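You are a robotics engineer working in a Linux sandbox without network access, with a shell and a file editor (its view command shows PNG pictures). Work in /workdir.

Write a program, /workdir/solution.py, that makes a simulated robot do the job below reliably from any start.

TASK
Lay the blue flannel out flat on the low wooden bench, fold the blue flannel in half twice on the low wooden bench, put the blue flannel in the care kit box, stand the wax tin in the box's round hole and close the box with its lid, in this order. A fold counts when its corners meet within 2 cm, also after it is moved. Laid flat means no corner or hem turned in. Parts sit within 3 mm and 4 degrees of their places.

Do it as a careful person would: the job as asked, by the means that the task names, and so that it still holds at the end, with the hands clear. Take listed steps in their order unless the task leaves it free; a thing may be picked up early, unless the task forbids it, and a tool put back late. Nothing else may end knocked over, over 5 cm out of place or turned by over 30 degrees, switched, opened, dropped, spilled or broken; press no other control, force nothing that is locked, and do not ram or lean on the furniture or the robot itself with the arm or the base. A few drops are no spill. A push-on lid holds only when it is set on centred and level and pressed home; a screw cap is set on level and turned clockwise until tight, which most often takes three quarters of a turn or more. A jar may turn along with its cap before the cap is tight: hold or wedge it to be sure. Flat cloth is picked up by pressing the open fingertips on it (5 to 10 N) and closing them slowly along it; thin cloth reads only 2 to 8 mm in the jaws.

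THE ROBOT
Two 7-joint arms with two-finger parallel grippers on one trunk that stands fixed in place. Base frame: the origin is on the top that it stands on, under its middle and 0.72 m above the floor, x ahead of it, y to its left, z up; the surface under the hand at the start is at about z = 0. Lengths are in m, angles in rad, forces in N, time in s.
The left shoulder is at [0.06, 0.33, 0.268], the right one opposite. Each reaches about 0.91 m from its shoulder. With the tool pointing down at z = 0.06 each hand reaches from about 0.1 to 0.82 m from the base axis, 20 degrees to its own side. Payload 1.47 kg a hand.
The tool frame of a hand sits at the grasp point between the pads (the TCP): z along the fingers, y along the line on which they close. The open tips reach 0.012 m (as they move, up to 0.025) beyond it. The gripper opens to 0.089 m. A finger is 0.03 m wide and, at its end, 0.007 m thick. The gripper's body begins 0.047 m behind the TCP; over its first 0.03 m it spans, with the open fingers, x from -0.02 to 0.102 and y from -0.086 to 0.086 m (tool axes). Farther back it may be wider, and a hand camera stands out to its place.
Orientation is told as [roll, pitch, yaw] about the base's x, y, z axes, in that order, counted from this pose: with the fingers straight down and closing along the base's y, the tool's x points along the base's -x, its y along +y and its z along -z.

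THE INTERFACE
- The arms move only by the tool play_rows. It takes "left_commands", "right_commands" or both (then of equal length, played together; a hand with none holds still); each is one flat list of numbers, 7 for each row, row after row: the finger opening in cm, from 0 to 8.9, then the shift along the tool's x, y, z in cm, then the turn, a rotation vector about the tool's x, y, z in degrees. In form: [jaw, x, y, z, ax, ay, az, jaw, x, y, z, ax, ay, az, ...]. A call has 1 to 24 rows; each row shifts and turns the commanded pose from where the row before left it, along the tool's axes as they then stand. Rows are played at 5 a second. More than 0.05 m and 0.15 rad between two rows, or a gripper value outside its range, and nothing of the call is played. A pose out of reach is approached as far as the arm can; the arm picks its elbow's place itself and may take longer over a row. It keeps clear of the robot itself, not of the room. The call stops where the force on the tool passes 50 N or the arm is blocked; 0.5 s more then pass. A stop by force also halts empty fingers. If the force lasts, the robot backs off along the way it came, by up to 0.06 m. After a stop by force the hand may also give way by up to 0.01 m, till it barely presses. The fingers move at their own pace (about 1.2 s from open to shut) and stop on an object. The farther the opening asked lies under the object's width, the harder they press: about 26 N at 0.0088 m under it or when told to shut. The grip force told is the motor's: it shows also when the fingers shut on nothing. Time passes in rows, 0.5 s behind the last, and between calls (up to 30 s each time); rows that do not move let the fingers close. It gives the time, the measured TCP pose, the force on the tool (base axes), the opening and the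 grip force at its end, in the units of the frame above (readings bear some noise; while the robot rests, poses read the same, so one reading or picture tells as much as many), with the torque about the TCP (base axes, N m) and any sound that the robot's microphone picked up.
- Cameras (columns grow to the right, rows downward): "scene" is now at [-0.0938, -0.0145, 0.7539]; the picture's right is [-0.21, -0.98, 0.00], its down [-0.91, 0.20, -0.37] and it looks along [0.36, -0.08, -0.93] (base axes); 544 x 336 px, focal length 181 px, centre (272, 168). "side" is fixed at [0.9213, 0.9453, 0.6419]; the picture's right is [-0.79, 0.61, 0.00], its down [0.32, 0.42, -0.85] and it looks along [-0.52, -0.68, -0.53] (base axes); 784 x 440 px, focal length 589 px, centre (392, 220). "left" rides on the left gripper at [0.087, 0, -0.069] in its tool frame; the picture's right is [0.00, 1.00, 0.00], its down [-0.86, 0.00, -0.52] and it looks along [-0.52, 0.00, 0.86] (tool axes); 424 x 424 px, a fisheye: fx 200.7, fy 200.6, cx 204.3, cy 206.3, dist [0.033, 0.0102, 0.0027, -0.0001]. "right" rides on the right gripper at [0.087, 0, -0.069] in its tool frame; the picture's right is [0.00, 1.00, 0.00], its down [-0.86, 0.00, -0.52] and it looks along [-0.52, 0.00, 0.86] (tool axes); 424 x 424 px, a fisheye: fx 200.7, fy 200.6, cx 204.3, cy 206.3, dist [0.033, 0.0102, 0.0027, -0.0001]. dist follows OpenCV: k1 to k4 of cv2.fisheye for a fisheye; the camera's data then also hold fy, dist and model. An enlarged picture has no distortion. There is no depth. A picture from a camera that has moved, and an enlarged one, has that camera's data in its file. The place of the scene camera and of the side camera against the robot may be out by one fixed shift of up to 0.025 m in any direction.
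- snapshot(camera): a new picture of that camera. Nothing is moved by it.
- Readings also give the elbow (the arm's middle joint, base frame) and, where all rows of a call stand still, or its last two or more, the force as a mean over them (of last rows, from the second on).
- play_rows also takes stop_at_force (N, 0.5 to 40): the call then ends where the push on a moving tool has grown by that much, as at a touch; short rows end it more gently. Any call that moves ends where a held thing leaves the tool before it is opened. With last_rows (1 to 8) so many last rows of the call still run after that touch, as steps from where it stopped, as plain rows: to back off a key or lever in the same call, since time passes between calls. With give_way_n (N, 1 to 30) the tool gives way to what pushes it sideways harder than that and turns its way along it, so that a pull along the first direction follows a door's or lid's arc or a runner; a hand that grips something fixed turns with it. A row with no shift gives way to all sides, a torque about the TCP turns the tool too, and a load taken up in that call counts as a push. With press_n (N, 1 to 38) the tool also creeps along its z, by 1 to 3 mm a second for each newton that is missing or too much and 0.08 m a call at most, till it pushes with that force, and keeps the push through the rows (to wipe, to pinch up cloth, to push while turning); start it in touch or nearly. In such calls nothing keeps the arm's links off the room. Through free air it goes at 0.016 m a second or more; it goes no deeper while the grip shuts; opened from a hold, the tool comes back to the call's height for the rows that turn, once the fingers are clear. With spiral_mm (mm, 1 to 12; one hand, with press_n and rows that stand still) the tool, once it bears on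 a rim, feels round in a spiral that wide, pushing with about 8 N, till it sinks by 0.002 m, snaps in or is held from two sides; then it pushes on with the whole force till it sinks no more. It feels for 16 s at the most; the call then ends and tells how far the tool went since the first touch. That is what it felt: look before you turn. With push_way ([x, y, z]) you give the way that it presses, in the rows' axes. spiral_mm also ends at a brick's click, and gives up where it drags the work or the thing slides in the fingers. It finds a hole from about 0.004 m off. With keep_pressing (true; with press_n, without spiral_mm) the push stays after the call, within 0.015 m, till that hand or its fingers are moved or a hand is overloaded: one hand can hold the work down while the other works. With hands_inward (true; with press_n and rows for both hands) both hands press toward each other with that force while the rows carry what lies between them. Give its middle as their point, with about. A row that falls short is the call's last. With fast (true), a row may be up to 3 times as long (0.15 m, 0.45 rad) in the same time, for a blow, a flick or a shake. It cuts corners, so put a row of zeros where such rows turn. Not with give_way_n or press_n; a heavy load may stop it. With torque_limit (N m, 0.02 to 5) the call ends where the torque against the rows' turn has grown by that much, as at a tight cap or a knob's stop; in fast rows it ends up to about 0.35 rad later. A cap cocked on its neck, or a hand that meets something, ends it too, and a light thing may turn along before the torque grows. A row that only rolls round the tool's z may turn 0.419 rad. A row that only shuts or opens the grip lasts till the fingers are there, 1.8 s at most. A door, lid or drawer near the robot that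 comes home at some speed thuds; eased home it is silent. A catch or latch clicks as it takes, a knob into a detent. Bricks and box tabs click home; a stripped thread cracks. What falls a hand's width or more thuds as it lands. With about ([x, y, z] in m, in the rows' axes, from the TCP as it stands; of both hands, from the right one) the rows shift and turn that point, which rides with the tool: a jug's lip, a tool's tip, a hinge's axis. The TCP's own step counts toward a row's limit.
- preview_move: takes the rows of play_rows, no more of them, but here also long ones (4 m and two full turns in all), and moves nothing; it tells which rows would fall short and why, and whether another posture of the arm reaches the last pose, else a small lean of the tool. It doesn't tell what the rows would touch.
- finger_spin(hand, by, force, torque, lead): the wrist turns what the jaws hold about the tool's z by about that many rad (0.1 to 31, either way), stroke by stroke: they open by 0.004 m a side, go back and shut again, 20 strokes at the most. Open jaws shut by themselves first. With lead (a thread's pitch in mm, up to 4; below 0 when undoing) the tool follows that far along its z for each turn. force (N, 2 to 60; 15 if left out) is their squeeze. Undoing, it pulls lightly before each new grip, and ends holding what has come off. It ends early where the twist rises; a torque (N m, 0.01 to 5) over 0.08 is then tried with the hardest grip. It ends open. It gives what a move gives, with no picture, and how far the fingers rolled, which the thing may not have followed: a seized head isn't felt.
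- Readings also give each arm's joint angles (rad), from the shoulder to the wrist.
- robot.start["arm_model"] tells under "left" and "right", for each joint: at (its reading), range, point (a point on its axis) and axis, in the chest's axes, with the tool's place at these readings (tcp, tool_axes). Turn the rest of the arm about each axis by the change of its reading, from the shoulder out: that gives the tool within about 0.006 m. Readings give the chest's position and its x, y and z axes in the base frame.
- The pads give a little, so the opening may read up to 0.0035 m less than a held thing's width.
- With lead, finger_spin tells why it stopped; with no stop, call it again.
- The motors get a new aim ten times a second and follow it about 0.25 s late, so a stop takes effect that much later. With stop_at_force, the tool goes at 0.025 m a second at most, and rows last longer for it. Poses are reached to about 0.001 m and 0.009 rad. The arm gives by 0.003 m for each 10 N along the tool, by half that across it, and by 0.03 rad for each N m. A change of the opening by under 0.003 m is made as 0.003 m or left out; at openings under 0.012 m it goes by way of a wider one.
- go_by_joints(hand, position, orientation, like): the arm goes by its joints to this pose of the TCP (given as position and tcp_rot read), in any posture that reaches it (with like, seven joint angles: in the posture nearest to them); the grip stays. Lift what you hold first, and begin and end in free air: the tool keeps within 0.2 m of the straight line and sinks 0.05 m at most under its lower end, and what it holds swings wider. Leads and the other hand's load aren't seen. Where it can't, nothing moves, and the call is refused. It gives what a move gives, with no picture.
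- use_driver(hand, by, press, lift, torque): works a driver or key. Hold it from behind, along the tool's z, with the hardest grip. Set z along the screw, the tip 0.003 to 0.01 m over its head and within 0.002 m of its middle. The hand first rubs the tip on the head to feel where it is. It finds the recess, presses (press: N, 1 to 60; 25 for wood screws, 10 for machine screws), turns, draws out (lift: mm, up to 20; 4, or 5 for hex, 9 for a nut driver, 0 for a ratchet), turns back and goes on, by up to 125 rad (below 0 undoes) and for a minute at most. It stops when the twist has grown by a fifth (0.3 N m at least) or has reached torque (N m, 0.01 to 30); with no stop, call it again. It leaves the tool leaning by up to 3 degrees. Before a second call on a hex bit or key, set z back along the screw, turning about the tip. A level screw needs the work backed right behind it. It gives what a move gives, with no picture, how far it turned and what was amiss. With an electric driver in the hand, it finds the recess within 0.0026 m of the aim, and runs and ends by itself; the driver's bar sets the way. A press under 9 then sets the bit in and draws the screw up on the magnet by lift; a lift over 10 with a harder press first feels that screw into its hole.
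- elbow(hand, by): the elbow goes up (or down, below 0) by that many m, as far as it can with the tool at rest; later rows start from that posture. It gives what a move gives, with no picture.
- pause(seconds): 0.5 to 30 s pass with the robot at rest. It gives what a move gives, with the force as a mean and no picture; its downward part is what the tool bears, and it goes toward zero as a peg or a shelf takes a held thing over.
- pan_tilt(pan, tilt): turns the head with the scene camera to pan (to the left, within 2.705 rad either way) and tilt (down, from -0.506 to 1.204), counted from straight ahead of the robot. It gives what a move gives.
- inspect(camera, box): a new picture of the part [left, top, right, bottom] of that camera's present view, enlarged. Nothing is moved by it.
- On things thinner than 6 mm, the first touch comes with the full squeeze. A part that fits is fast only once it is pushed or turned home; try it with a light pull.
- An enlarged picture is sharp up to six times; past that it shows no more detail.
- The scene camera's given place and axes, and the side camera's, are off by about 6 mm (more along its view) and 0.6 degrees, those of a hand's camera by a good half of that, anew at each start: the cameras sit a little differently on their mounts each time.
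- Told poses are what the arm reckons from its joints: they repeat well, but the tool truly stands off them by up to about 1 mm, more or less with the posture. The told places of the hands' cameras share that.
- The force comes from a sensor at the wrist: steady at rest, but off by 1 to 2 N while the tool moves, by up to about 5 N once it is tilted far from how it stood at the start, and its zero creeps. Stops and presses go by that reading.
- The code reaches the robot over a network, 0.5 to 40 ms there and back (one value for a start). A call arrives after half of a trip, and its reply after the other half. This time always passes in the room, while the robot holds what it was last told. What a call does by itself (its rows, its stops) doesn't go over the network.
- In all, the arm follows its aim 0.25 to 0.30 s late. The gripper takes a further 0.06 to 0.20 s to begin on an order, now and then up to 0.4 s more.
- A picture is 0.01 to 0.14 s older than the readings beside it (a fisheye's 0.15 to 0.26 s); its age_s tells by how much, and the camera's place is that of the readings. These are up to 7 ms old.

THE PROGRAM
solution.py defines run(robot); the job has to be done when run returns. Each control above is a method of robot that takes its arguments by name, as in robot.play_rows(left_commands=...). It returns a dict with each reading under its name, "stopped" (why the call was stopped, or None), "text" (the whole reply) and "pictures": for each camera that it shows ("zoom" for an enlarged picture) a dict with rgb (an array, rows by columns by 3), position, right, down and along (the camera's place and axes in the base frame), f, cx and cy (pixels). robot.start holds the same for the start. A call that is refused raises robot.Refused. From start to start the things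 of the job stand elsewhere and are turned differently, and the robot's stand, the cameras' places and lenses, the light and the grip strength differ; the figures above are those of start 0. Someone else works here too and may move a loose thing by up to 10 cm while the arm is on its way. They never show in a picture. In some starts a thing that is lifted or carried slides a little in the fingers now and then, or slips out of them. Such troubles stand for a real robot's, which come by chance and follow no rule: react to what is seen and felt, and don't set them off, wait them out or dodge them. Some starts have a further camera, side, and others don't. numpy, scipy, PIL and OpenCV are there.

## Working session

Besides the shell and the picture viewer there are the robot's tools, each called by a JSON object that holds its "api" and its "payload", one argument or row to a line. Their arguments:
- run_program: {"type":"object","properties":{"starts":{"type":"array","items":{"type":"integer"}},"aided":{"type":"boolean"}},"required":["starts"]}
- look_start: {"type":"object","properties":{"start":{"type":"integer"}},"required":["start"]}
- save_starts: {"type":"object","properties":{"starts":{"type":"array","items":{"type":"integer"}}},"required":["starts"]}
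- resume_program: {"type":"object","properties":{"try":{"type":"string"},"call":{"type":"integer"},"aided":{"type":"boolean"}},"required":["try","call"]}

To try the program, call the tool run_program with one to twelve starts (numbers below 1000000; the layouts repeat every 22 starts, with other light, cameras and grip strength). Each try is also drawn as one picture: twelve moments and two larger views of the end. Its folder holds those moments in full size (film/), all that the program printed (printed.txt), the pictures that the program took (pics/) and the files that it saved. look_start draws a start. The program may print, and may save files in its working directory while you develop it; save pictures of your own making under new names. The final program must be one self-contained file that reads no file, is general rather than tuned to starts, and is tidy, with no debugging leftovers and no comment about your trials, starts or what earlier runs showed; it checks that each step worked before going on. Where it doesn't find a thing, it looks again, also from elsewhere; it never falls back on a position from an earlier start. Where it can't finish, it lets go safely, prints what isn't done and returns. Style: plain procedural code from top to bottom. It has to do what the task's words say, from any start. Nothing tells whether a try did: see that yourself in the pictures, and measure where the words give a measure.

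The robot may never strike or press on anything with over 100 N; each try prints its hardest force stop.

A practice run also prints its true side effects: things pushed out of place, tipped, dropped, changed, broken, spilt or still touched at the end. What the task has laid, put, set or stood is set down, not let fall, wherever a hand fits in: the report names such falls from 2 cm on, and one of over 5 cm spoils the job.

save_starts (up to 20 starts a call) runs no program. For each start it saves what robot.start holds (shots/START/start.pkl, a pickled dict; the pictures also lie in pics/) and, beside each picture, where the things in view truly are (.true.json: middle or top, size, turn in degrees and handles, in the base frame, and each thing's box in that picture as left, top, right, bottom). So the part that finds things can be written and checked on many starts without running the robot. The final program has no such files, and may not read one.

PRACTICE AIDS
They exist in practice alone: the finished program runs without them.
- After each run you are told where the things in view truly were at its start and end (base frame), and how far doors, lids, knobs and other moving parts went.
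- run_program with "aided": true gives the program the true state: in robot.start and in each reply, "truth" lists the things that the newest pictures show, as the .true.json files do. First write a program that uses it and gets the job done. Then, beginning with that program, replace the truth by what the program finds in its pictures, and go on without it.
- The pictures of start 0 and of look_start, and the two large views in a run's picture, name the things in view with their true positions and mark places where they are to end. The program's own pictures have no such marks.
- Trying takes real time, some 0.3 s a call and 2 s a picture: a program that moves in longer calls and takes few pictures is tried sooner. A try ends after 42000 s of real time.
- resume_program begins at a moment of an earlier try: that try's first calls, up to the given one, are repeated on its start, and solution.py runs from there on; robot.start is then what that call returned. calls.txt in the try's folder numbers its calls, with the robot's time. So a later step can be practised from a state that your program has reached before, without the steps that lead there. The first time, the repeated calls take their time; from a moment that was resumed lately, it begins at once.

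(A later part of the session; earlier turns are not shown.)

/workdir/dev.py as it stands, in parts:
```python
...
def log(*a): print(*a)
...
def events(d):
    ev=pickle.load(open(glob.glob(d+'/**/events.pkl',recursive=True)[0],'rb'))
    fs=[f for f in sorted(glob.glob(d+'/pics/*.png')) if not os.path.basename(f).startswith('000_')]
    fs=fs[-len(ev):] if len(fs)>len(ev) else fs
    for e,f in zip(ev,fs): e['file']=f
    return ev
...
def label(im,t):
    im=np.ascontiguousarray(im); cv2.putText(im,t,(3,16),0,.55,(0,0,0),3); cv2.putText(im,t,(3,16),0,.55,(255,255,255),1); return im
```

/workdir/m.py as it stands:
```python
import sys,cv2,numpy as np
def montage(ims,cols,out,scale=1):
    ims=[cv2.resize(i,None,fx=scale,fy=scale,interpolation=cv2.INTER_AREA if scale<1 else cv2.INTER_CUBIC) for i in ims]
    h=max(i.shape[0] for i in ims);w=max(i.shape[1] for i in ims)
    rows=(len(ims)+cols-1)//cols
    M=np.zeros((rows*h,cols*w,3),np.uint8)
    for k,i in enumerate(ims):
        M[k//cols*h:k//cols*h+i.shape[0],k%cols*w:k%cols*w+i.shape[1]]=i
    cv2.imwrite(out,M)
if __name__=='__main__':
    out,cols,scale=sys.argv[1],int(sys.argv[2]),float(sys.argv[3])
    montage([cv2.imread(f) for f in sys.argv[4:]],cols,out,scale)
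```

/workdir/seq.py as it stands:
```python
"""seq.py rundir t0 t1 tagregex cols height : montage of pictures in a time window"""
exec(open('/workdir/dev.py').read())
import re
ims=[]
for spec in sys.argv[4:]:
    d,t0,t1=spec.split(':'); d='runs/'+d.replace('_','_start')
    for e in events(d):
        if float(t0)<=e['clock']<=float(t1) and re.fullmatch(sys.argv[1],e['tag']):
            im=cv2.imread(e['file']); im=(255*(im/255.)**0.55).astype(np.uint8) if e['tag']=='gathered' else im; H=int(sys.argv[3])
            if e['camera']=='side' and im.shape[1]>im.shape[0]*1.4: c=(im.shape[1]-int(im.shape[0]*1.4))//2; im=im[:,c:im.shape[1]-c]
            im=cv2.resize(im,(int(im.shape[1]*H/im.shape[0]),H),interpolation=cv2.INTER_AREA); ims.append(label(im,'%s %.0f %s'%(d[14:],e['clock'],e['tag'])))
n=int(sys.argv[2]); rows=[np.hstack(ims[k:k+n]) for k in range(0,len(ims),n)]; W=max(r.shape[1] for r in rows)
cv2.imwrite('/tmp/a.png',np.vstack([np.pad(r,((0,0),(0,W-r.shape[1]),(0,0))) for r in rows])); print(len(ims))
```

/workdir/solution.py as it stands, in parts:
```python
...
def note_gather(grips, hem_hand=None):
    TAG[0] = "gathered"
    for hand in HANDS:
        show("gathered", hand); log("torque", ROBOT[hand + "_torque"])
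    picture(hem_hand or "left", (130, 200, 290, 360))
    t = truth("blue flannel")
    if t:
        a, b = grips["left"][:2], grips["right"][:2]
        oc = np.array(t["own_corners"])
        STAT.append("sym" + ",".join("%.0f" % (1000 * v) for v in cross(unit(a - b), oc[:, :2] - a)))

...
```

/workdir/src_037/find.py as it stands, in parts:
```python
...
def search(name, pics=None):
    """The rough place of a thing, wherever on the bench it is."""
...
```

View /tmp/a.png

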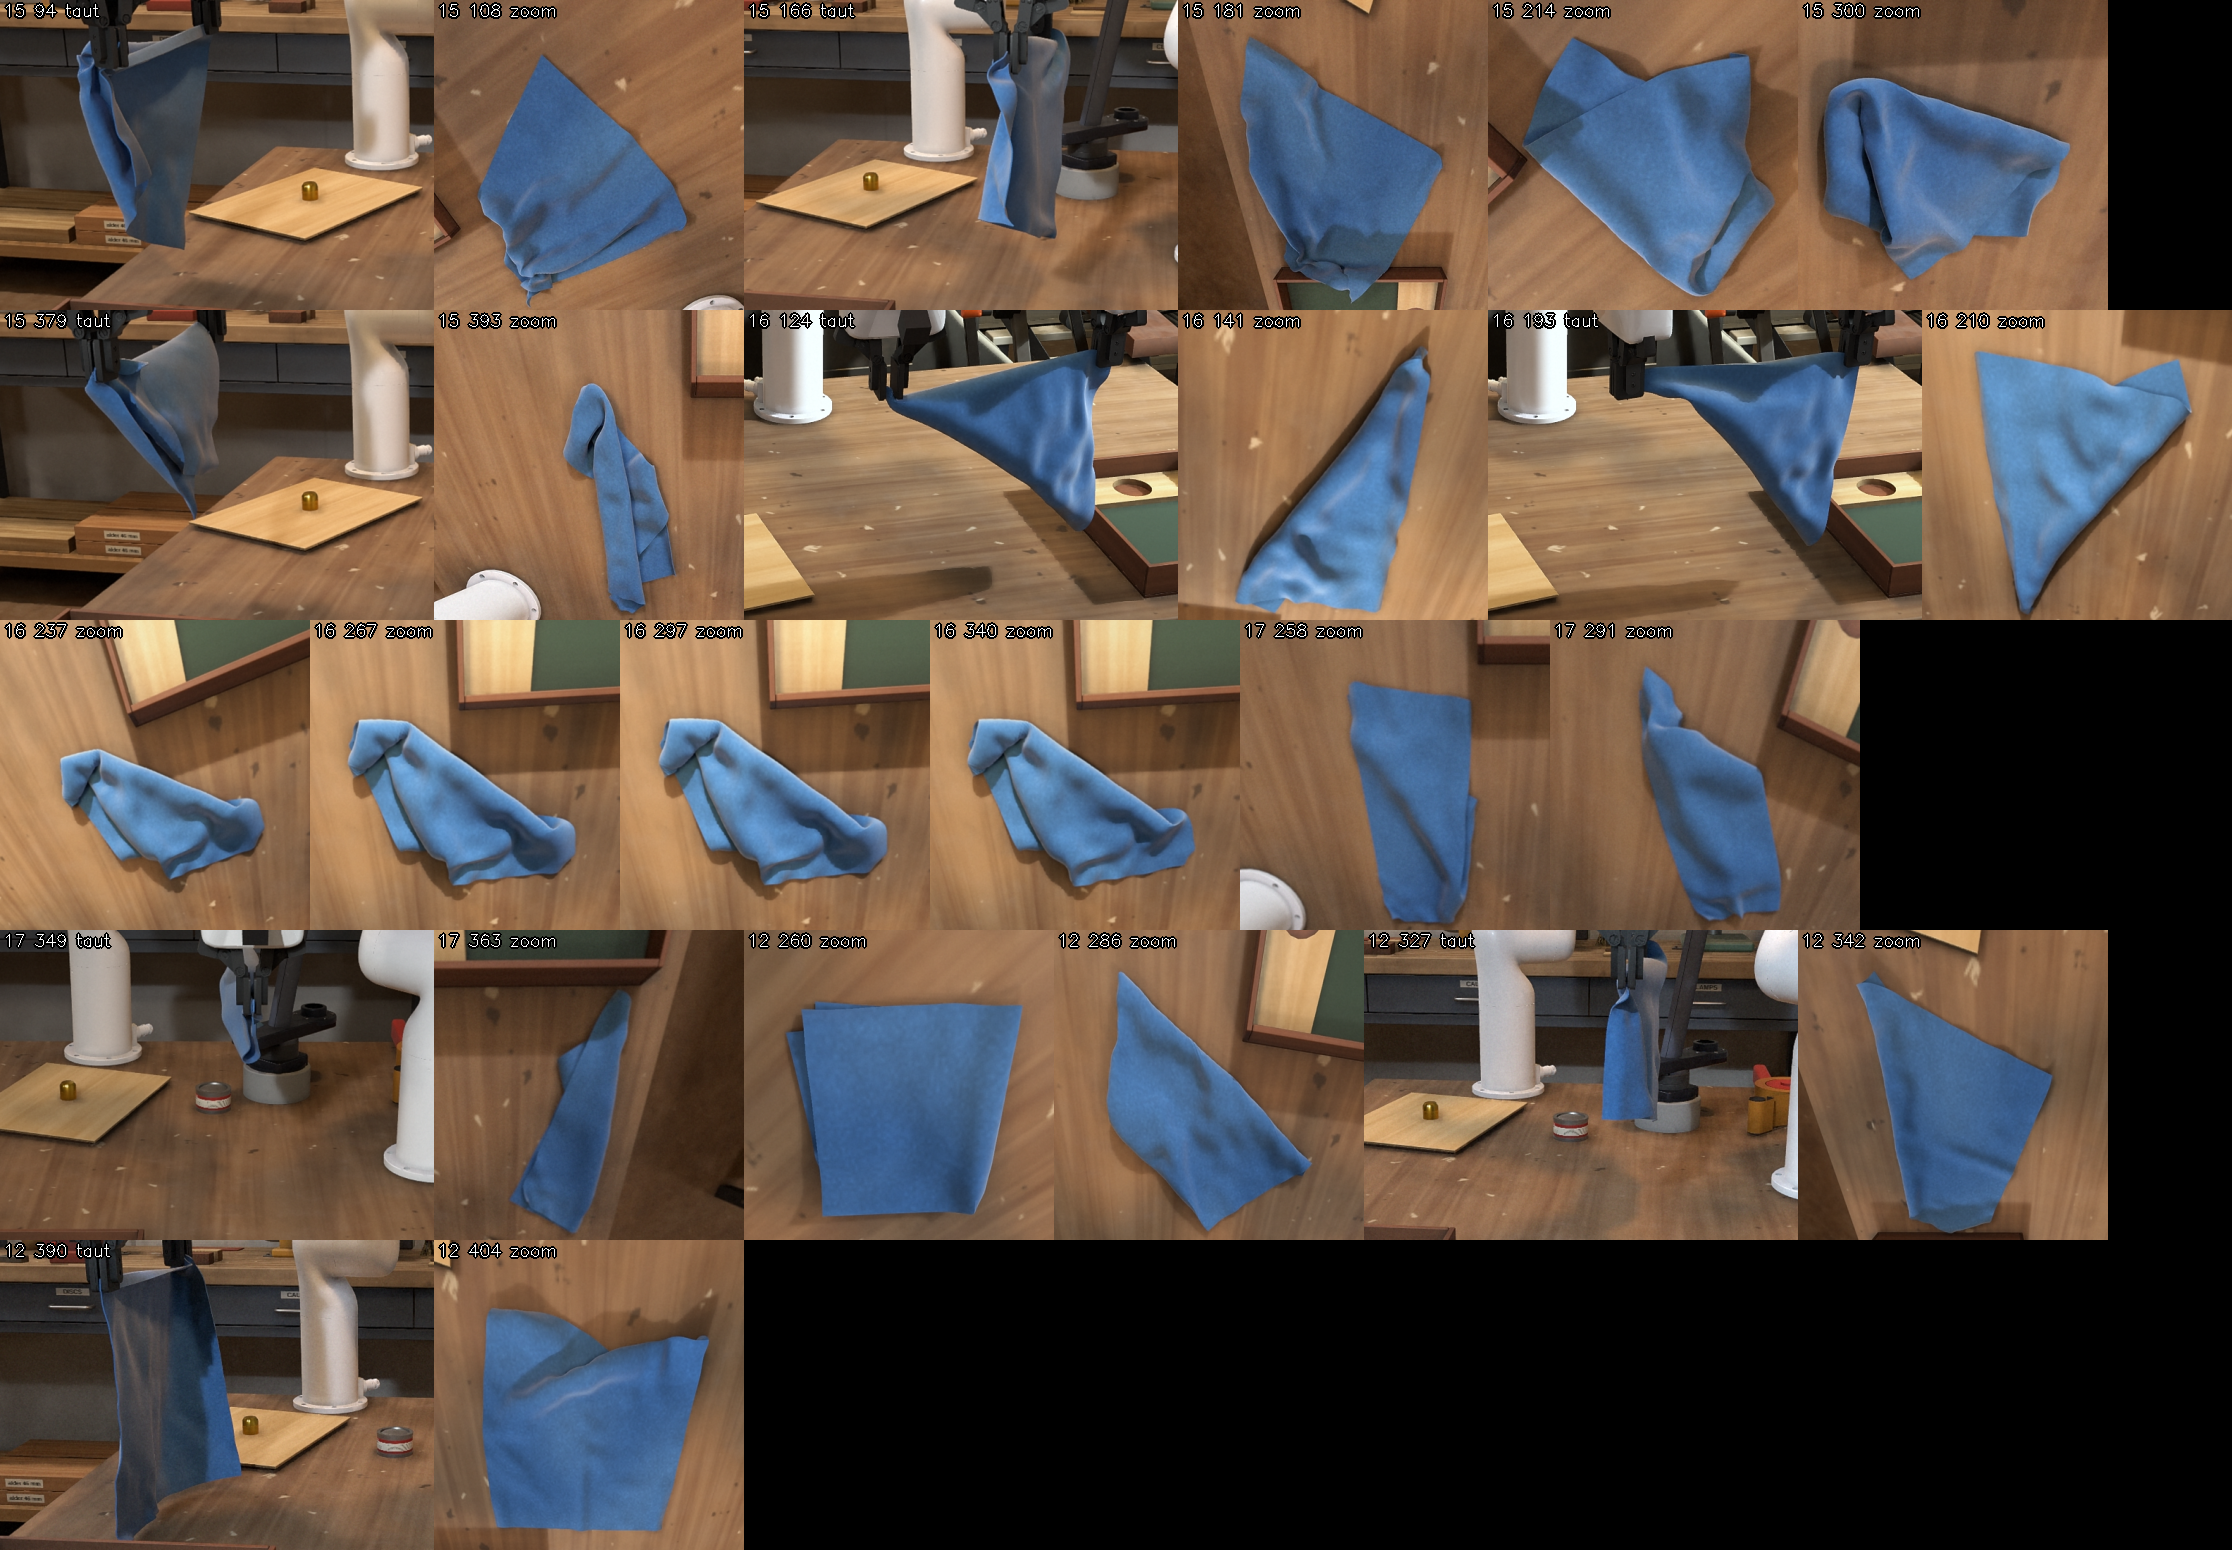

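```bash
cd /workdir; cat > bz.py <<'E'
exec(open('/workdir/dev.py').read())
import re
for r in sys.argv[1:]:
 for d in sorted(glob.glob(f'runs/{r}_start*'),key=lambda d:int(d.split('start')[1])):
    o=[]
    for l in open(d+'/log.txt'):
        m=re.match(r'\[ *([\d.]+) +\d+\] bite (\w+) \[([^\]]*)\].* w ([\d.]+) ([\d.]+)',l)
        if m:
            p=np.array(m[3].split(),float)
            if p[2]<.02: o.append('%s%.1f(w%.1f f%.0f)'%(m[2][0],p[2]*1000,float(m[4])*1000,float(m[5])))
    print(d[5:8],d[14:],*o)
E
python3 bz.py 038 037; grep -E 'shape|seen' runs/038_start21/log.txt | cut -c1-200
```

```text
038 4 l1.1(w2.3 f27) r1.2(w2.9 f14) l1.4(w2.3 f28) r1.3(w2.9 f12) l2.6(w12.5 f25) r5.2(w7.5 f18) l2.5(w4.9 f4) r5.1(w6.4 f20) l2.6(w6.7 f20) l15.4(w6.7 f21) l13.0(w51.9 f27) l14.8(w0.0 f23) l14.6(w24.1 f28)
038 5 l1.3(w2.9 f10) r1.0(w2.9 f9) l1.4(w2.9 f10) r1.4(w2.9 f9) l1.4(w2.9 f10) r1.6(w2.9 f9)
038 12 r1.3(w2.9 f12) l1.1(w2.0 f9) l0.9(w2.9 f7) r1.2(w2.9 f6) l2.0(w4.0 f16) r4.3(w3.6 f25) l3.7(w2.3 f19) l3.5(w4.3 f15) r2.0(w3.2 f25) l0.9(w2.9 f11) r2.3(w3.6 f25)
038 13 l1.4(w2.0 f12) r1.3(w3.2 f7) l1.4(w2.9 f10) r1.1(w2.9 f10) l2.4(w4.4 f28) r4.5(w2.3 f6) l2.5(w4.4 f28) r5.0(w6.0 f20) l2.4(w2.3 f28) l15.9(w2.0 f28) l13.7(w50.8 f28) l14.7(w24.1 f28)
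038 14 l1.0(w2.3 f20) r1.3(w2.3 f21) l1.3(w2.3 f20) r1.6(w2.7 f10) l2.7(w12.5 f20) r4.6(w3.4 f6) l2.4(w4.9 f4) r5.3(w10.6 f22) l4.0(w4.6 f21) l4.5(w3.0 f7) r1.7(w2.3 f17) r2.3(w11.8 f18)
038 15 l1.0(w3.2 f28) r1.4(w2.8 f13) r1.3(w2.8 f16) l1.0(w3.7 f26) l1.4(w8.7 f5) r1.7(w6.4 f3) l2.6(w3.2 f9) r1.5(w3.7 f8) l1.9(w3.9 f24)
038 16 l3.3(w9.3 f19) r1.6(w10.5 f22) l2.4(w3.9 f24) l2.0(w7.5 f3) r0.1(w8.1 f23) l1.0(w8.1 f16) l1.6(w0.0 f10) l3.3(w3.3 f7) r1.2(w3.3 f6)
038 17 l1.2(w2.3 f10) r2.4(w6.3 f21) l1.5(w4.3 f8) r1.0(w2.6 f13) l2.1(w5.0 f18) r1.7(w2.3 f8) l2.5(w3.3 f10) r1.9(w3.3 f28) l2.9(w4.0 f28) l5.2(w4.0 f28) r1.7(w2.6 f27)
038 18 l1.1(w2.5 f28) r3.5(w4.0 f10) l1.2(w2.8 f6) r1.8(w2.8 f7) l2.1(w4.7 f7) r5.6(w3.7 f28) l3.2(w0.0 f6) l2.9(w8.7 f28) l3.8(w2.5 f28) r3.1(w0.0 f1) r3.2(w1.2 f1) r2.7(w4.0 f7)
038 19 l1.1(w2.7 f10) r1.3(w2.7 f11) l1.3(w2.7 f5) r1.3(w2.7 f9) l2.4(w4.4 f8) r4.6(w3.2 f28) l5.0(w8.0 f20) l17.6(w4.4 f28) l13.2(w51.7 f28) l13.0(w50.8 f28) l15.2(w23.9 f28)
038 20 l1.4(w2.5 f13) r1.1(w2.5 f28) l1.3(w2.5 f28) r1.2(w2.5 f28) l1.4(w2.8 f6) r1.5(w2.8 f6) l2.5(w3.9 f28) r4.0(w4.5 f28) l3.0(w10.9 f28) l16.0(w9.5 f26)
038 21 l0.8(w2.4 f28) r0.8(w6.5 f4) l0.9(w2.9 f7) r0.9(w3.2 f4) l1.7(w2.4 f28) r1.6(w10.8 f24) l1.1(w2.9 f6) r0.9(w2.9 f7) l2.1(w3.2 f28) r3.8(w3.2 f12) l2.1(w4.8 f8) r3.7(w4.3 f18)
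037 0 l2.3(w8.3 f17) r1.0(w2.9 f25) l1.9(w2.9 f12) r1.2(w2.9 f6) l3.3(w11.2 f25) r4.3(w2.9 f26) l3.5(w10.9 f23) r4.7(w9.9 f23) l3.3(w10.9 f26) r5.3(w11.5 f22) l2.7(w2.9 f12) r2.1(w2.9 f10)
037 1 l1.2(w2.6 f24) r1.4(w2.6 f25) l1.6(w3.2 f4) r1.5(w2.9 f6) l3.5(w10.2 f26) r5.8(w12.2 f24) l2.9(w10.9 f22) r5.8(w12.2 f21) l2.9(w11.2 f21) r5.0(w4.5 f26) l2.9(w11.5 f23) r2.6(w10.2 f22) l4.3(w3.5 f7) r2.3(w2.9 f9)
037 2 r1.4(w1.8 f26) l3.1(w2.8 f5) r1.8(w7.7 f25) r1.3(w2.4 f28) l1.3(w2.8 f28) r1.9(w3.5 f28) l1.4(w2.4 f28) r3.0(w8.4 f24) l1.3(w2.8 f14) r1.4(w2.8 f9)
037 3 l1.2(w1.9 f8) r2.2(w3.2 f8) l1.7(w10.8 f23) r1.3(w2.9 f13) l1.5(w2.9 f14) r1.0(w2.9 f13) l2.6(w10.8 f28) r5.0(w10.0 f24) l2.2(w4.0 f28) r4.8(w4.8 f28) l3.9(w1.9 f8) r1.6(w3.2 f19)
037 4 l1.4(w2.3 f28) r1.3(w2.3 f28) l1.3(w2.9 f8) r1.5(w2.9 f7) l2.6(w4.9 f6) r4.2(w6.7 f22) l2.7(w10.7 f28) l15.9(w8.7 f24) l13.0(w51.9 f27) l15.5(w24.1 f28)
037 5 l1.3(w2.9 f7) r1.0(w2.9 f13) l1.3(w2.9 f11) r1.6(w2.9 f7) l2.8(w4.8 f28) r4.8(w4.8 f18) l2.7(w3.5 f23) l15.6(w3.5 f28) l13.2(w51.2 f28)
037 6 l0.9(w2.7 f9) r1.2(w2.5 f23) l0.9(w2.5 f22) r1.3(w2.7 f8) l1.1(w4.0 f2) r1.3(w2.7 f9)
037 7 l1.4(w3.6 f5) r1.3(w2.6 f10) l1.5(w2.3 f27) r1.1(w2.6 f6) l3.3(w4.0 f27) r5.2(w4.3 f27) l2.9(w4.0 f26) l15.8(w3.6 f27) l8.8(w2.0 f16) l0.2(w9.6 f25) r2.7(w2.6 f27)
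037 8 l1.1(w3.6 f8) r1.1(w3.2 f6) l1.5(w3.2 f4) r1.1(w2.7 f8) l2.6(w10.8 f21) r4.8(w6.8 f12) l2.6(w10.4 f21) r5.2(w6.0 f15) l2.8(w12.4 f20) r4.6(w12.4 f17) l1.9(w2.7 f16) r1.8(w2.7 f19)
037 9 l4.1(w0.0 f3) l4.5(w2.3 f13) r1.3(w3.5 f8) r2.0(w3.5 f8) l3.6(w2.0 f7) r3.4(w6.7 f18) r1.1(w2.9 f11) l1.7(w2.9 f12) r1.0(w2.9 f14)
037 10 r6.3(w6.8 f24) l4.8(w6.4 f15) l0.9(w2.7 f13) r1.1(w2.7 f10) l1.0(w2.7 f8) r1.1(w2.7 f7) l2.5(w4.8 f5) r4.2(w4.4 f28) l2.4(w4.0 f9) l17.5(w4.0 f9) l13.0(w51.6 f27) l14.6(w24.0 f28) l14.8(w24.0 f28) l15.6(w24.0 f28) l15.4(w24.0 f28)
037 11 l0.8(w2.5 f27) r1.4(w2.5 f18) l0.7(w2.7 f9) r1.5(w2.7 f10) l2.8(w7.5 f27) r5.0(w10.5 f23) l2.3(w11.5 f22) r5.1(w4.0 f10) l2.2(w4.0 f28) r5.6(w11.5 f26) l4.0(w6.5 f18) l17.3(w3.5 f28) l12.8(w52.0 f28) l13.1(w51.2 f27) l15.7(w24.0 f28)
[  29.5   102] shape share 0.280 [0.0829 0.0863 0.1851 0.2346] rect 0.153 0.244 gap 0.0302
[  29.5   102] seen None true [[0.355, -0.051, 0.008], [0.46, -0.01, 0.002], [0.412, 0.144, 0.001], [0.301, -0.01, 0.003]] 0.28 0.051
[  92.1   721] shape share 0.959 [0.2763 0.2833 0.2902 0.3049] rect 0.289 0.305 gap 0.0024
[  92.1   721] seen None true [[0.337, -0.081, 0.012], [0.538, 0.121, 0.002], [0.358, 0.326, 0.001], [0.146, 0.125, 0.003]] 0.95 0.016
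[ 113.4   853] shape share 1.000 [0.2903 0.2906 0.2972 0.2979] rect 0.301 0.301 gap 0.0030
[ 113.4   853] seen 0 true [[0.352, -0.085, 0.012], [0.571, 0.111, 0.001], [0.383, 0.331, 0.001], [0.165, 0.136, 0.002]] 0.99 0.012
[ 134.1   985] shape share 0.989 [0.2842 0.2871 0.2957 0.2968] rect 0.297 0.299 gap 0.0040
[ 134.1   985] seen None true [[0.343, -0.091, 0.004], [0.568, 0.103, 0.001], [0.386, 0.323, 0.001], [0.166, 0.133, 0.001]] 0.98 0.009
[ 153.5  1108] shape share 0.989 [0.2847 0.2879 0.2945 0.2974] rect 0.298 0.298 gap 0.0040
[ 153.5  1108] seen 0 true [[0.337, -0.097, 0.004], [0.568, 0.09, 0.001], [0.391, 0.315, 0.001], [0.166, 0.132, 0.001]] 0.99 0.009
[ 175.4  1228] shape share 1.001 [0.2869 0.2875 0.2966 0.3005] rect 0.296 0.304 gap 0.0033
[ 175.4  1228] seen 0 true [[0.339, -0.096, 0.004], [0.57, 0.09, 0.001], [0.391, 0.314, 0.001], [0.16, 0.13, 0.001]] 0.99 0.01
[ 213.8  1615] shape share 0.536 [0.1445 0.1575 0.2999 0.3033] rect 0.161 0.313 gap 0.0049
[ 213.8  1615] seen None true [[0.232, 0.041, 0.001], [0.478, 0.207, 0.001], [0.491, 0.216, 0.001], [0.23, 0.076, 0.001]] 0.54 0.015
[ 283.6  2256] shape share 0.994 [0.2748 0.2935 0.2944 0.2951] rect 0.297 0.300 gap 0.0045
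[ 283.6  2256] seen None true [[0.353, -0.083, 0.003], [0.554, 0.132, 0.002], [0.358, 0.325, 0.001], [0.146, 0.125, 0.001]] 0.98 0.012
[ 305.0  2380] shape share 1.016 [0.2927 0.2942 0.2967 0.2976] rect 0.300 0.300 gap 0.0068
[ 305.0  2380] seen None true [[0.362, -0.062, 0.003], [0.563, 0.156, 0.002], [0.344, 0.358, 0.001], [0.148, 0.138, 0.001]] 1.0 0.008
[ 326.3  2517] shape share 1.016 [0.2942 0.2958 0.2968 0.2977] rect 0.300 0.301 gap 0.0065
[ 326.3  2517] seen None true [[0.352, -0.061, 0.003], [0.545, 0.165, 0.002], [0.322, 0.358, 0.001], [0.128, 0.133, 0.001]] 1.0 0.006
[ 347.2  2628] shape share 1.011 [0.2933 0.2946 0.2967 0.298 ] rect 0.298 0.301 gap 0.0062
[ 347.2  2628] seen None true [[0.361, -0.048, 0.003], [0.547, 0.184, 0.001], [0.32, 0.37, 0.001], [0.134, 0.14, 0.001]] 1.0 0.006
[ 368.2  2734] shape share 1.014 [0.2936 0.2939 0.2967 0.2975] rect 0.299 0.302 gap 0.0057
[ 368.2  2734] seen 0 true [[0.357, -0.034, 0.003], [0.547, 0.194, 0.001], [0.324, 0.386, 0.001], [0.132, 0.158, 0.001]] 1.0 0.005
[ 389.3  2840] shape share 1.018 [0.293  0.2967 0.2971 0.2983] rect 0.300 0.302 gap 0.0048
[ 389.3  2840] seen 0 true [[0.357, -0.033, 0.003], [0.549, 0.193, 0.001], [0.325, 0.384, 0.001], [0.13, 0.158, 0.001]] 1.0 0.006
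[ 428.0  3220] shape share 0.521 [0.148  0.1489 0.2993 0.305 ] rect 0.151 0.305 gap 0.0041
[ 428.0  3220] seen 1 true [[0.23, 0.059, 0.001], [0.475, 0.225, 0.001], [0.474, 0.229, 0.001], [0.227, 0.061, 0.002]] 0.51 0.012
```

```bash
cd /workdir; python3 seq.py 'zoom|fold pinched|fold top' 6 330 038_21:170:220 038_21:300:330 038_5:95:300
```

```text
14
```

View /tmp/a.png

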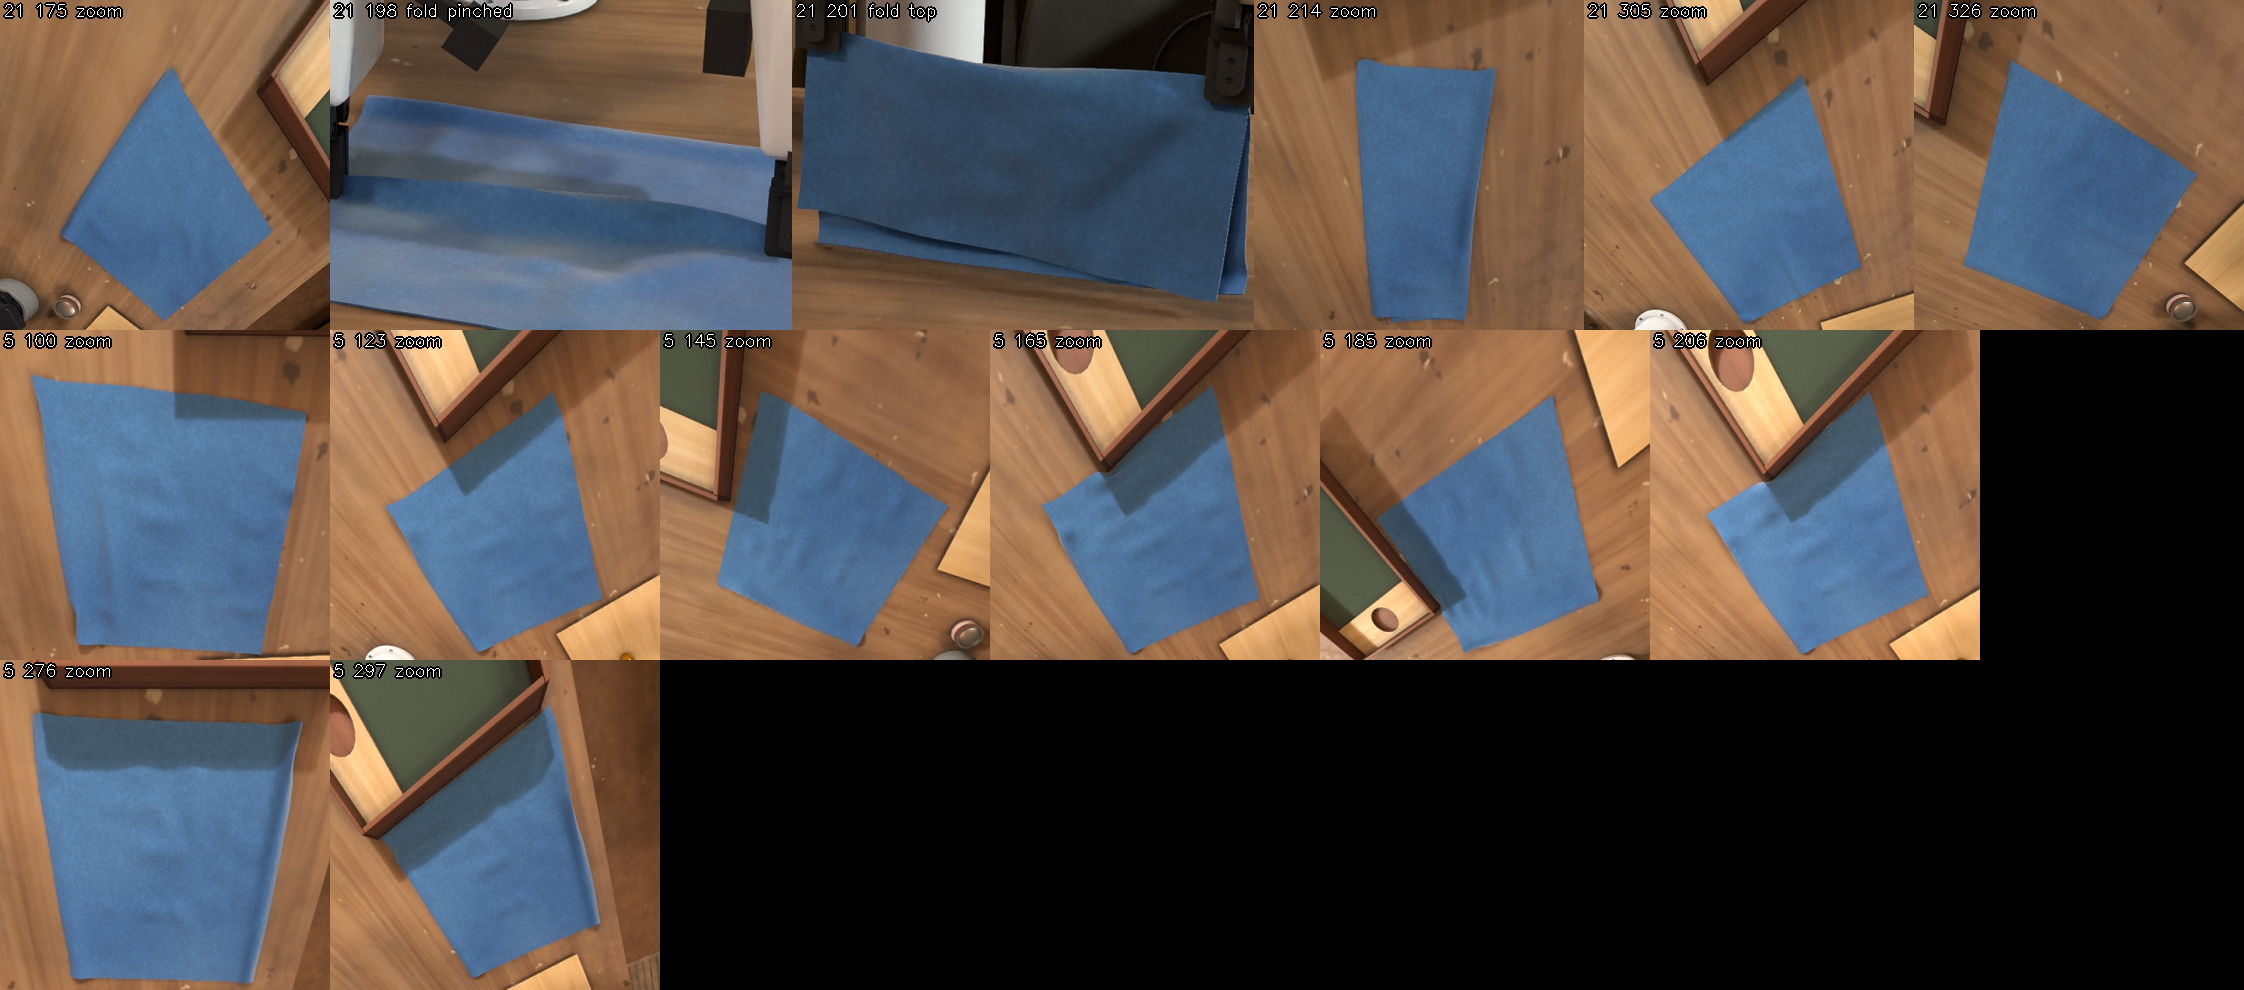

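```bash
cd /workdir; cat > j.py <<'E'
exec(open('/workdir/dev.py').read())
import re
ims=[]
for spec in sys.argv[1:]:
    d,t0,t1=spec.split(':'); d='runs/'+d.replace('_','_start')
    W=[(float(m[1]),m[2][0],float(m[3])) for m in (re.match(r'\[ *([\d.]+) +\d+\] (?:bite|gathered) (\w+) .* w ([\d.]+)',l) for l in open(d+'/log.txt')) if m]
    for e in events(d):
        if float(t0)<=e['clock']<=float(t1) and e['tag']=='gathered':
            im=cv2.imread(e['file']); h,w=im.shape[:2]
            im=im[int(.15*h):int(.47*h),int(.37*w):int(.51*w)]
            im=cv2.resize(im,None,fx=3.2,fy=3.2,interpolation=cv2.INTER_CUBIC).astype(float)
            im=np.clip(255*(im/110.)**0.6,0,255).astype(np.uint8)
            ws=[x for x in W if x[1]==e['camera'][0] and x[0]<=e['clock']+.05]
            ims.append(label(im,'%s %.0f %s%.1f'%(d[6:8]+'_'+d[14:],e['clock'],e['camera'][0],1000*ws[-1][2] if ws else 0)))
n=10; rows=[np.hstack(ims[k:k+n]) for k in range(0,len(ims),n)]; W=max(r.shape[1] for r in rows)
cv2.imwrite('/tmp/a.png',np.vstack([np.pad(r,((0,0),(0,W-r.shape[1]),(0,0))) for r in rows])); print(len(ims))
E
python3 j.py 038_21:430:500 033_0:200:400 033_2:180:400 033_4:170:400 033_6:200:300 033_9:170:400 033_7:180:400; sed -n '/^def gather_test/,/^def run/p' runs/033_start4/solution.py | head -60; grep -n 'def take_double' -A32 runs/033_start4/solution.py | cut -c1-220
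```

```text
25
1626:def take_double(grips, hem_hand):
1627-    """Gathers both layers; a bite that is too thin holds only one, and one that is too thick is wedged and won't hold."""
1628-    for n in V["order"]:
1629-        opening = gather_double(grips, hem_hand, n)
1630-        if 0.0034 < width(hem_hand) < 0.0068 and width(other(hem_hand)) > 0.003:
1631-            return
1632-        let_go(HANDS, opening, 7)
1633-    raise Trouble("the fingers got a poor bite")
1634-
1635-
1636-def fold_first(view):
1637-    corners = corners_of(view)
1638-    mids = (corners + np.roll(corners, -1, 0)) / 2
1639-    k = max(range(4), key=lambda k: pair_room(mids[k], mids[k - 2]))
1640-    along = unit(mids[k] - mids[k - 2])
1641-    grips = {hand: pose(mid - sign * 0.012 * along, 0.007, angle_of(along), 0.045) for hand, mid, sign in zip(HANDS, (mids[k], mids[k - 2]), (1, -1))}
1642-    fold(grips, take_single, 0.0015, 0.35, before_second, [])
1643-
1644-
1645-def edge_toward(view, out, shift=0):
1646-    """The middle of the side of the folded flannel that faces about this way, on its very edge, and the side's normal."""
1647-    corners = corners_of(view)
1648-    sides = np.roll(corners, -1, 0) - corners
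1649-    k = cross(out, sides / side_lengths(corners)[:, None]).argmax()
1650-    mid, out = corners[k] + sides[k] / 2 + shift, -left_of(unit(sides[k]))
1651-    d = view["outline"] - mid
1652-    near = (np.abs(cross(out, d)) < 0.02) & (np.abs(d @ out) < 0.04)
1653-    return mid + out * np.median(d[near] @ out), out
1654-
1655-
1656-def fold_second(view):
1657-    crease, hem = (edge_toward(view, sign * AT["creases"][0])[0] for sign in (1, -1))
1658-    middle, across = (crease + hem) / 2, unit(hem - crease)
```

View /tmp/a.png

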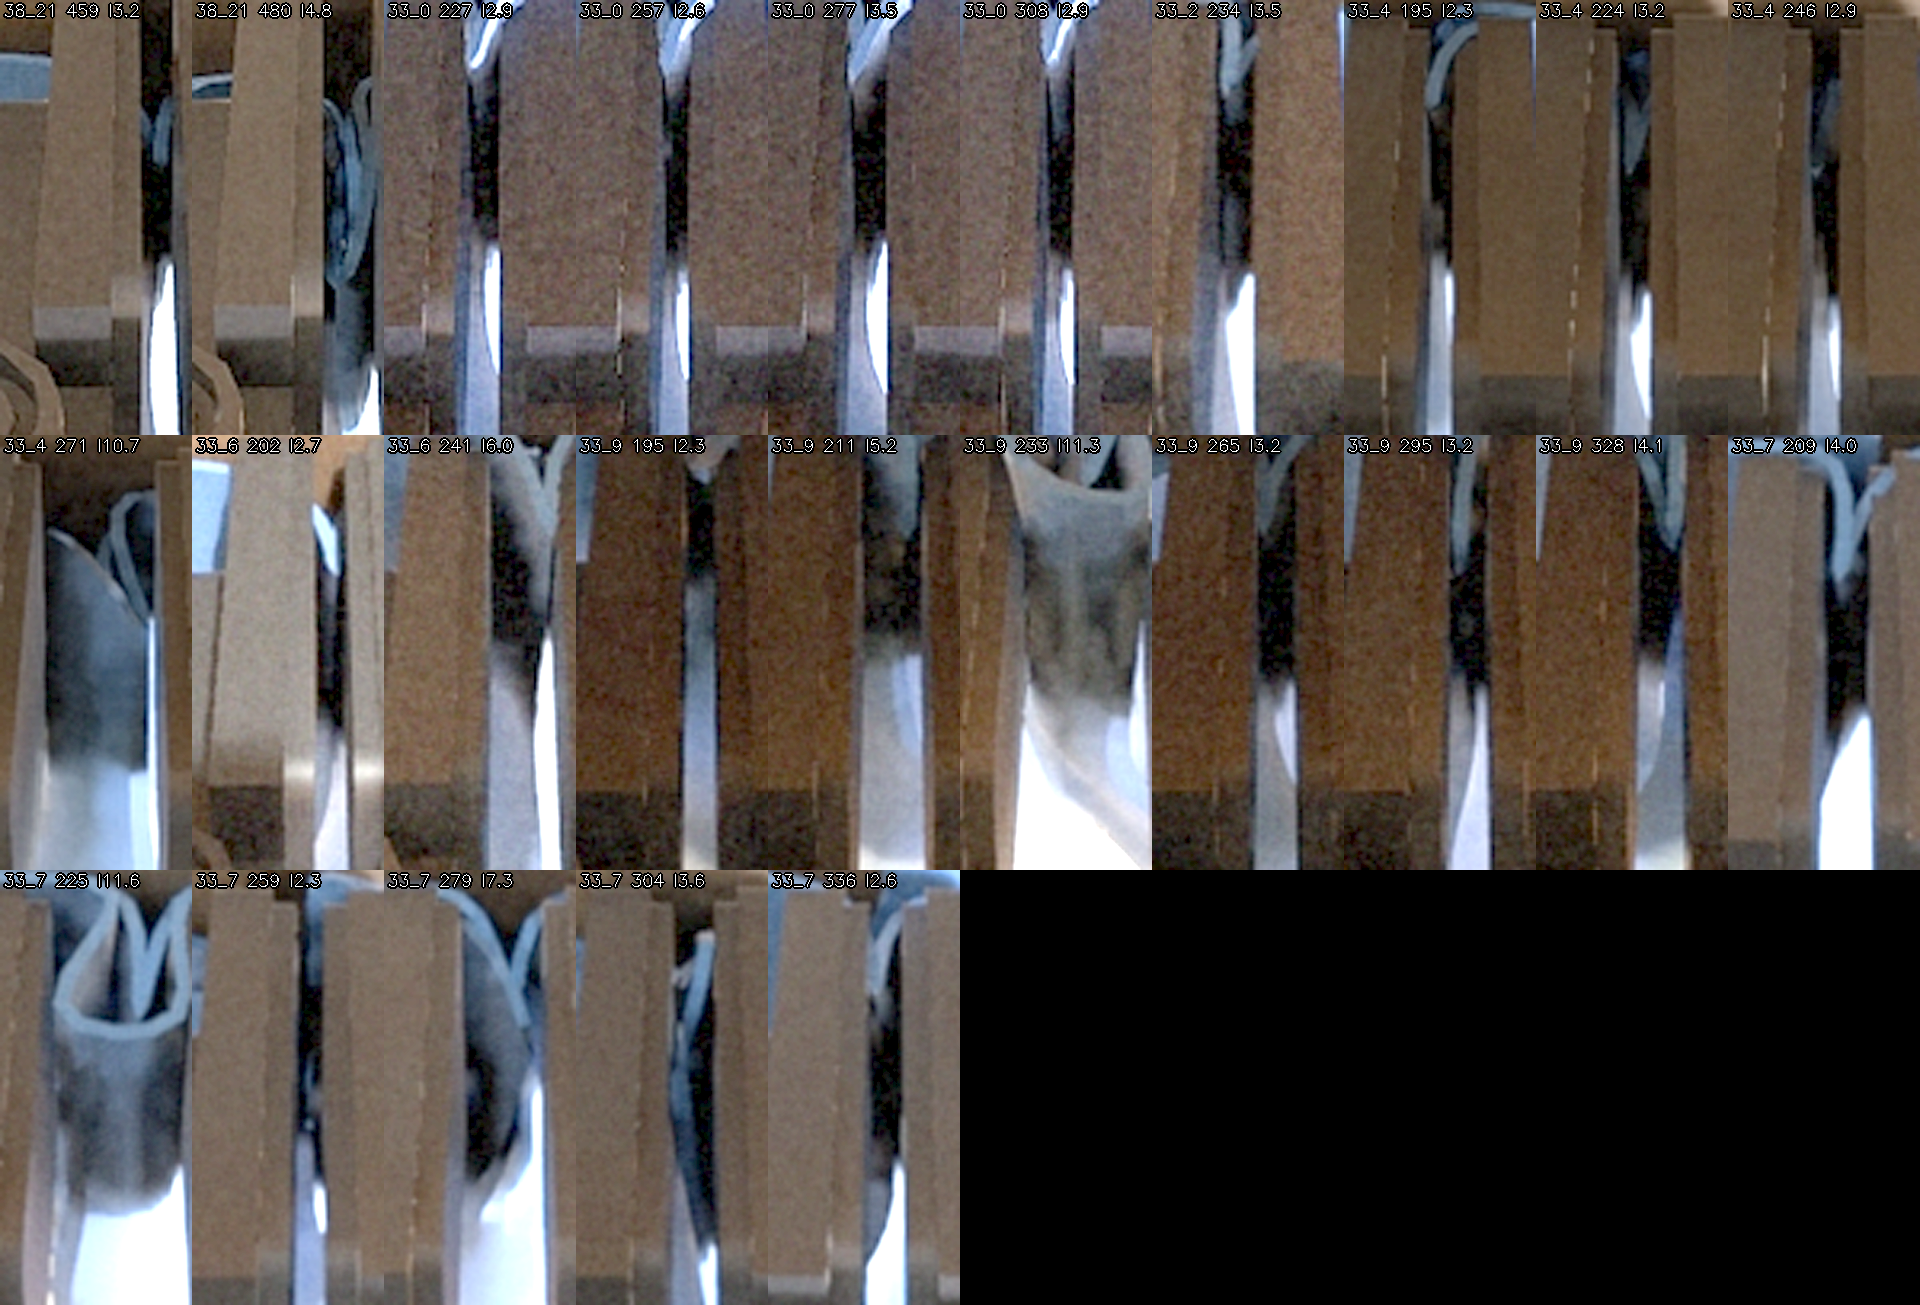

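```bash
cd /workdir; cat > sides.py <<'E'
exec(open('/workdir/dev.py').read())
import re,ast
for r in sys.argv[1:]:
 for d in sorted(glob.glob(f'runs/{r}_start*' if '_' not in r else 'runs/'+r.replace('_','_start')),key=lambda d:int(d.split('start')[1])):
    txt=open(d+'/log.txt').read(); story={int(m[1]):m[2] for m in re.finditer(r'\n *(\d+)s s\w+ [^:]*:([^\n]*)',txt.split('STAT')[-1])}
    for l in txt.split('\n'):
        m=re.search(r'seen (\w+) true (\[\[.*\]\]) ([\d.]+) ([\d.]+)',l)
        if m and float(m[3])>.8:
            oc=np.array(ast.literal_eval(m[2])); t=float(l[1:7]); act=story.get(round(t),story.get(int(t),story.get(int(t)+1,'')))
            print(d[5:8],d[14:].rjust(2),'%3.0f'%t,'01 12 23 30:',*['%.0f'%(1000*np.linalg.norm(oc[k,:2]-oc[(k+1)%4,:2])) for k in range(4)],'z',*['%2.0f'%(1000*z) for z in oc[:,2]],'top%2.0f'%(1000*float(m[4])),'c',*(1000*oc[:,:2].mean(0)).round().astype(int),act[:26])
E
python3 sides.py 038_5 038_21 038_4 038_14 038_12 038_18 038_13; grep -n 'play_rows' runs/038_start5/moves.txt | awk '$0~/:1[01][0-9]\./' | sed -E 's/\] \[[^]]*\]/]/g' | cut -c1-150
```

```text
038  5 100 01 12 23 30: 289 276 289 278 z  2  2  2  1 top16 c 332 123  hem277 lx:39/rx:39 
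038  5 123 01 12 23 30: 296 271 290 288 z  2  2  1  1 top15 c 357 124  hem298 lx:26/rx:26 
038  5 145 01 12 23 30: 294 261 292 292 z  2  2  1  1 top15 c 356 148  hem277 lx:39/rx:39 
038  5 165 01 12 23 30: 296 274 288 295 z  2  2  2  1 top16 c 381 142  hem296 l1:5/r0:28 
038  5 185 01 12 23 30: 296 276 290 295 z  2  2  6  1 top19 c 384 138  hem279 l2:38/r1:5 
038  5 206 01 12 23 30: 297 268 291 295 z  2  2  1  1 top15 c 386 142  pair(l1* r0)drag0 l2.9 r2
038  5 276 01 12 23 30: 294 274 291 286 z  1  2  1  1 top15 c 438 42  hem274 lx:41/rx:34 
038  5 297 01 12 23 30: 294 268 284 289 z  1  1  1  1 top15 c 474 37  hem284 lx:35/rx:35 
038  5 317 01 12 23 30: 295 260 296 293 z  1  1  1  1 top15 c 477 13  hem274 l2:7/rx:41 
038  5 340 01 12 23 30: 295 267 295 289 z -1  1  1  1 top15 c 490 14  hem286 lx:34/rx:34 
038  5 360 01 12 23 30: 297 286 298 294 z  1  1  1  1 top10 c 476 10  diag 13 in45 pull8.5 
038  5 380 01 12 23 30: 296 291 293 287 z  1  1  1  1 top 9 c 478 9  diag 20 in45 pull5.1 
038  5 401 01 12 23 30: 296 290 296 289 z  1  1  1  1 top 9 c 478 8  way-157 turn67 tip0.35 l2
038 21  92 01 12 23 30: 285 273 292 281 z 12  2  1  3 top16 c 345 123  hem276 lx:39/rx:39 
038 21 113 01 12 23 30: 294 289 292 289 z 12  1  1  2 top12 c 368 123  hem290 l3:0/r0:31 
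038 21 134 01 12 23 30: 297 286 291 285 z  4  1  1  1 top 9 c 366 117  hem284 l3:0/r0:34 
038 21 154 01 12 23 30: 297 286 290 286 z  4  1  1  1 top 9 c 366 110  diag 13 in45 pull7.4 
038 21 175 01 12 23 30: 297 287 295 288 z  4  1  1  1 top10 c 365 110  way-58 turn-7 tip0.35 l2.
038 21 284 01 12 23 30: 294 275 291 293 z  3  2  1  1 top12 c 353 125  hem275 lx:40/rx:40 
038 21 305 01 12 23 30: 297 298 295 293 z  3  2  1  1 top 8 c 354 148  hem294 lx:29/rx:29 
038 21 326 01 12 23 30: 297 295 297 296 z  3  2  1  1 top 6 c 337 149  hem294 lx:29/rx:29 
038 21 347 01 12 23 30: 297 293 296 295 z  3  1  1  1 top 6 c 340 162  hem297 lx:27/rx:27 
038 21 368 01 12 23 30: 297 294 298 296 z  3  1  1  1 top 5 c 340 176  diag 13 in45 pull5.3 
038 21 389 01 12 23 30: 297 294 298 297 z  3  1  1  1 top 6 c 340 176  way-56 turn-15 tip0.35 l2
038  4  92 01 12 23 30: 286 266 294 282 z  2  2  1  1 top15 c 362 142  hem276 lx:39/rx:39 
038  4 112 01 12 23 30: 294 278 293 292 z  2  2  1  1 top12 c 379 146  hem301 lx:25/rx:25 
038  4 133 01 12 23 30: 294 288 292 294 z  2  2  1  1 top 8 c 378 160  hem286 lx:33/rx:33 
038  4 154 01 12 23 30: 295 292 296 293 z  2  2  1  1 top 8 c 387 170  diag 13 in45 pull8.3 
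038  4 174 01 12 23 30: 296 294 297 295 z  1  2  1  1 top 6 c 387 169  way-55 turn-7 tip0.35 l2.
038 14 100 01 12 23 30: 290 275 291 281 z  2  2  1  2 top15 c 379 155  hem279 lx:38/rx:38 
038 14 121 01 12 23 30: 296 274 291 292 z  2  2  5  1 top18 c 401 158  hem289 l3:0/r0:32 
038 14 141 01 12 23 30: 296 280 291 288 z  1  2  1  1 top10 c 400 154  hem280 lx:37/rx:37 
038 14 161 01 12 23 30: 297 288 295 290 z  1  2  1  1 top 9 c 424 154  diag 13 in45 pull6.7 
038 14 180 01 12 23 30: 293 285 293 288 z  1  2  1  1 top10 c 420 154  way-48 turn0 tip0.35 l2.3
038 12 104 01 12 23 30: 290 289 284 286 z  3  2  3  3 top13 c 368 150  hem289 lx:32/rx:32 
038 12 127 01 12 23 30: 286 291 295 292 z  4  2  1  2 top 8 c 366 170  hem288 lx:32/r0:21 
038 12 148 01 12 23 30: 294 296 291 293 z  2  2  1  2 top 8 c 371 161  diag 13 in45 pull7.5 
038 12 172 01 12 23 30: 295 296 297 295 z  2  2  1  1 top 7 c 374 163  way-60 turn-7 tip0.35 l2.
038 12 404 01 12 23 30: 234 254 257 283 z  4  1  1  1 top31 c 360 167  hem252 lx:54/rx:14 !! the
038 18  90 01 12 23 30: 290 256 281 269 z  9  3  2  1 top18 c 338 125  hem257 lx:51/rx:51 
038 18 112 01 12 23 30: 296 289 291 276 z  8  2  1  2 top12 c 349 144  hem291 lx:30/rx:30 
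038 18 134 01 12 23 30: 295 294 292 292 z  9  2  1  1 top 9 c 341 148  diag 13 in45 pull8.2 
038 18 154 01 12 23 30: 297 294 294 295 z  8  2  1  2 top 8 c 342 147  way-58 turn-15 tip0.35 l2
038 13  94 01 12 23 30: 294 225 282 274 z  1  2  3  1 top27 c 348 142  hem227 lx:69/rx:69 
038 13 118 01 12 23 30: 296 295 291 289 z  1  1  3  1 top10 c 385 156  hem288 l3:0/rx:32 
038 13 139 01 12 23 30: 298 292 292 288 z  1  1  3  1 top 7 c 384 152  diag 13 in45 pull8.5 
038 13 158 01 12 23 30: 295 291 295 291 z  1  2  3  1 top 7 c 384 152  way-56 turn-15 tip0.35 l2
53:107.9 play_rows l [ 0.354  0.287  0.051 -2.902] 0.0 21.3 r [ 0.481  0.13   0.05  -1.963] 0.0 21.9
54:110.3 play_rows l [ 0.354  0.287  0.006 -2.901] 0.0 21.7 r [ 0.481  0.129  0.007 -1.963] 0.0 21.6
55:111.7 play_rows l [ 0.347  0.315  0.005 -2.902] 0.0 21.6 r [ 0.51   0.118  0.005 -1.963] 0.0 22.2
56:114.2 play_rows l [ 0.338  0.354 -0.    -2.901] 0.0 21.9 r [ 0.546  0.104  0.001 -1.964] 0.0 21.9
57:115.8 play_rows l [ 0.338  0.353  0.099 -2.904] 0.04 0.0 r [ 0.547  0.102  0.097 -1.964] 0.04 0.1
```

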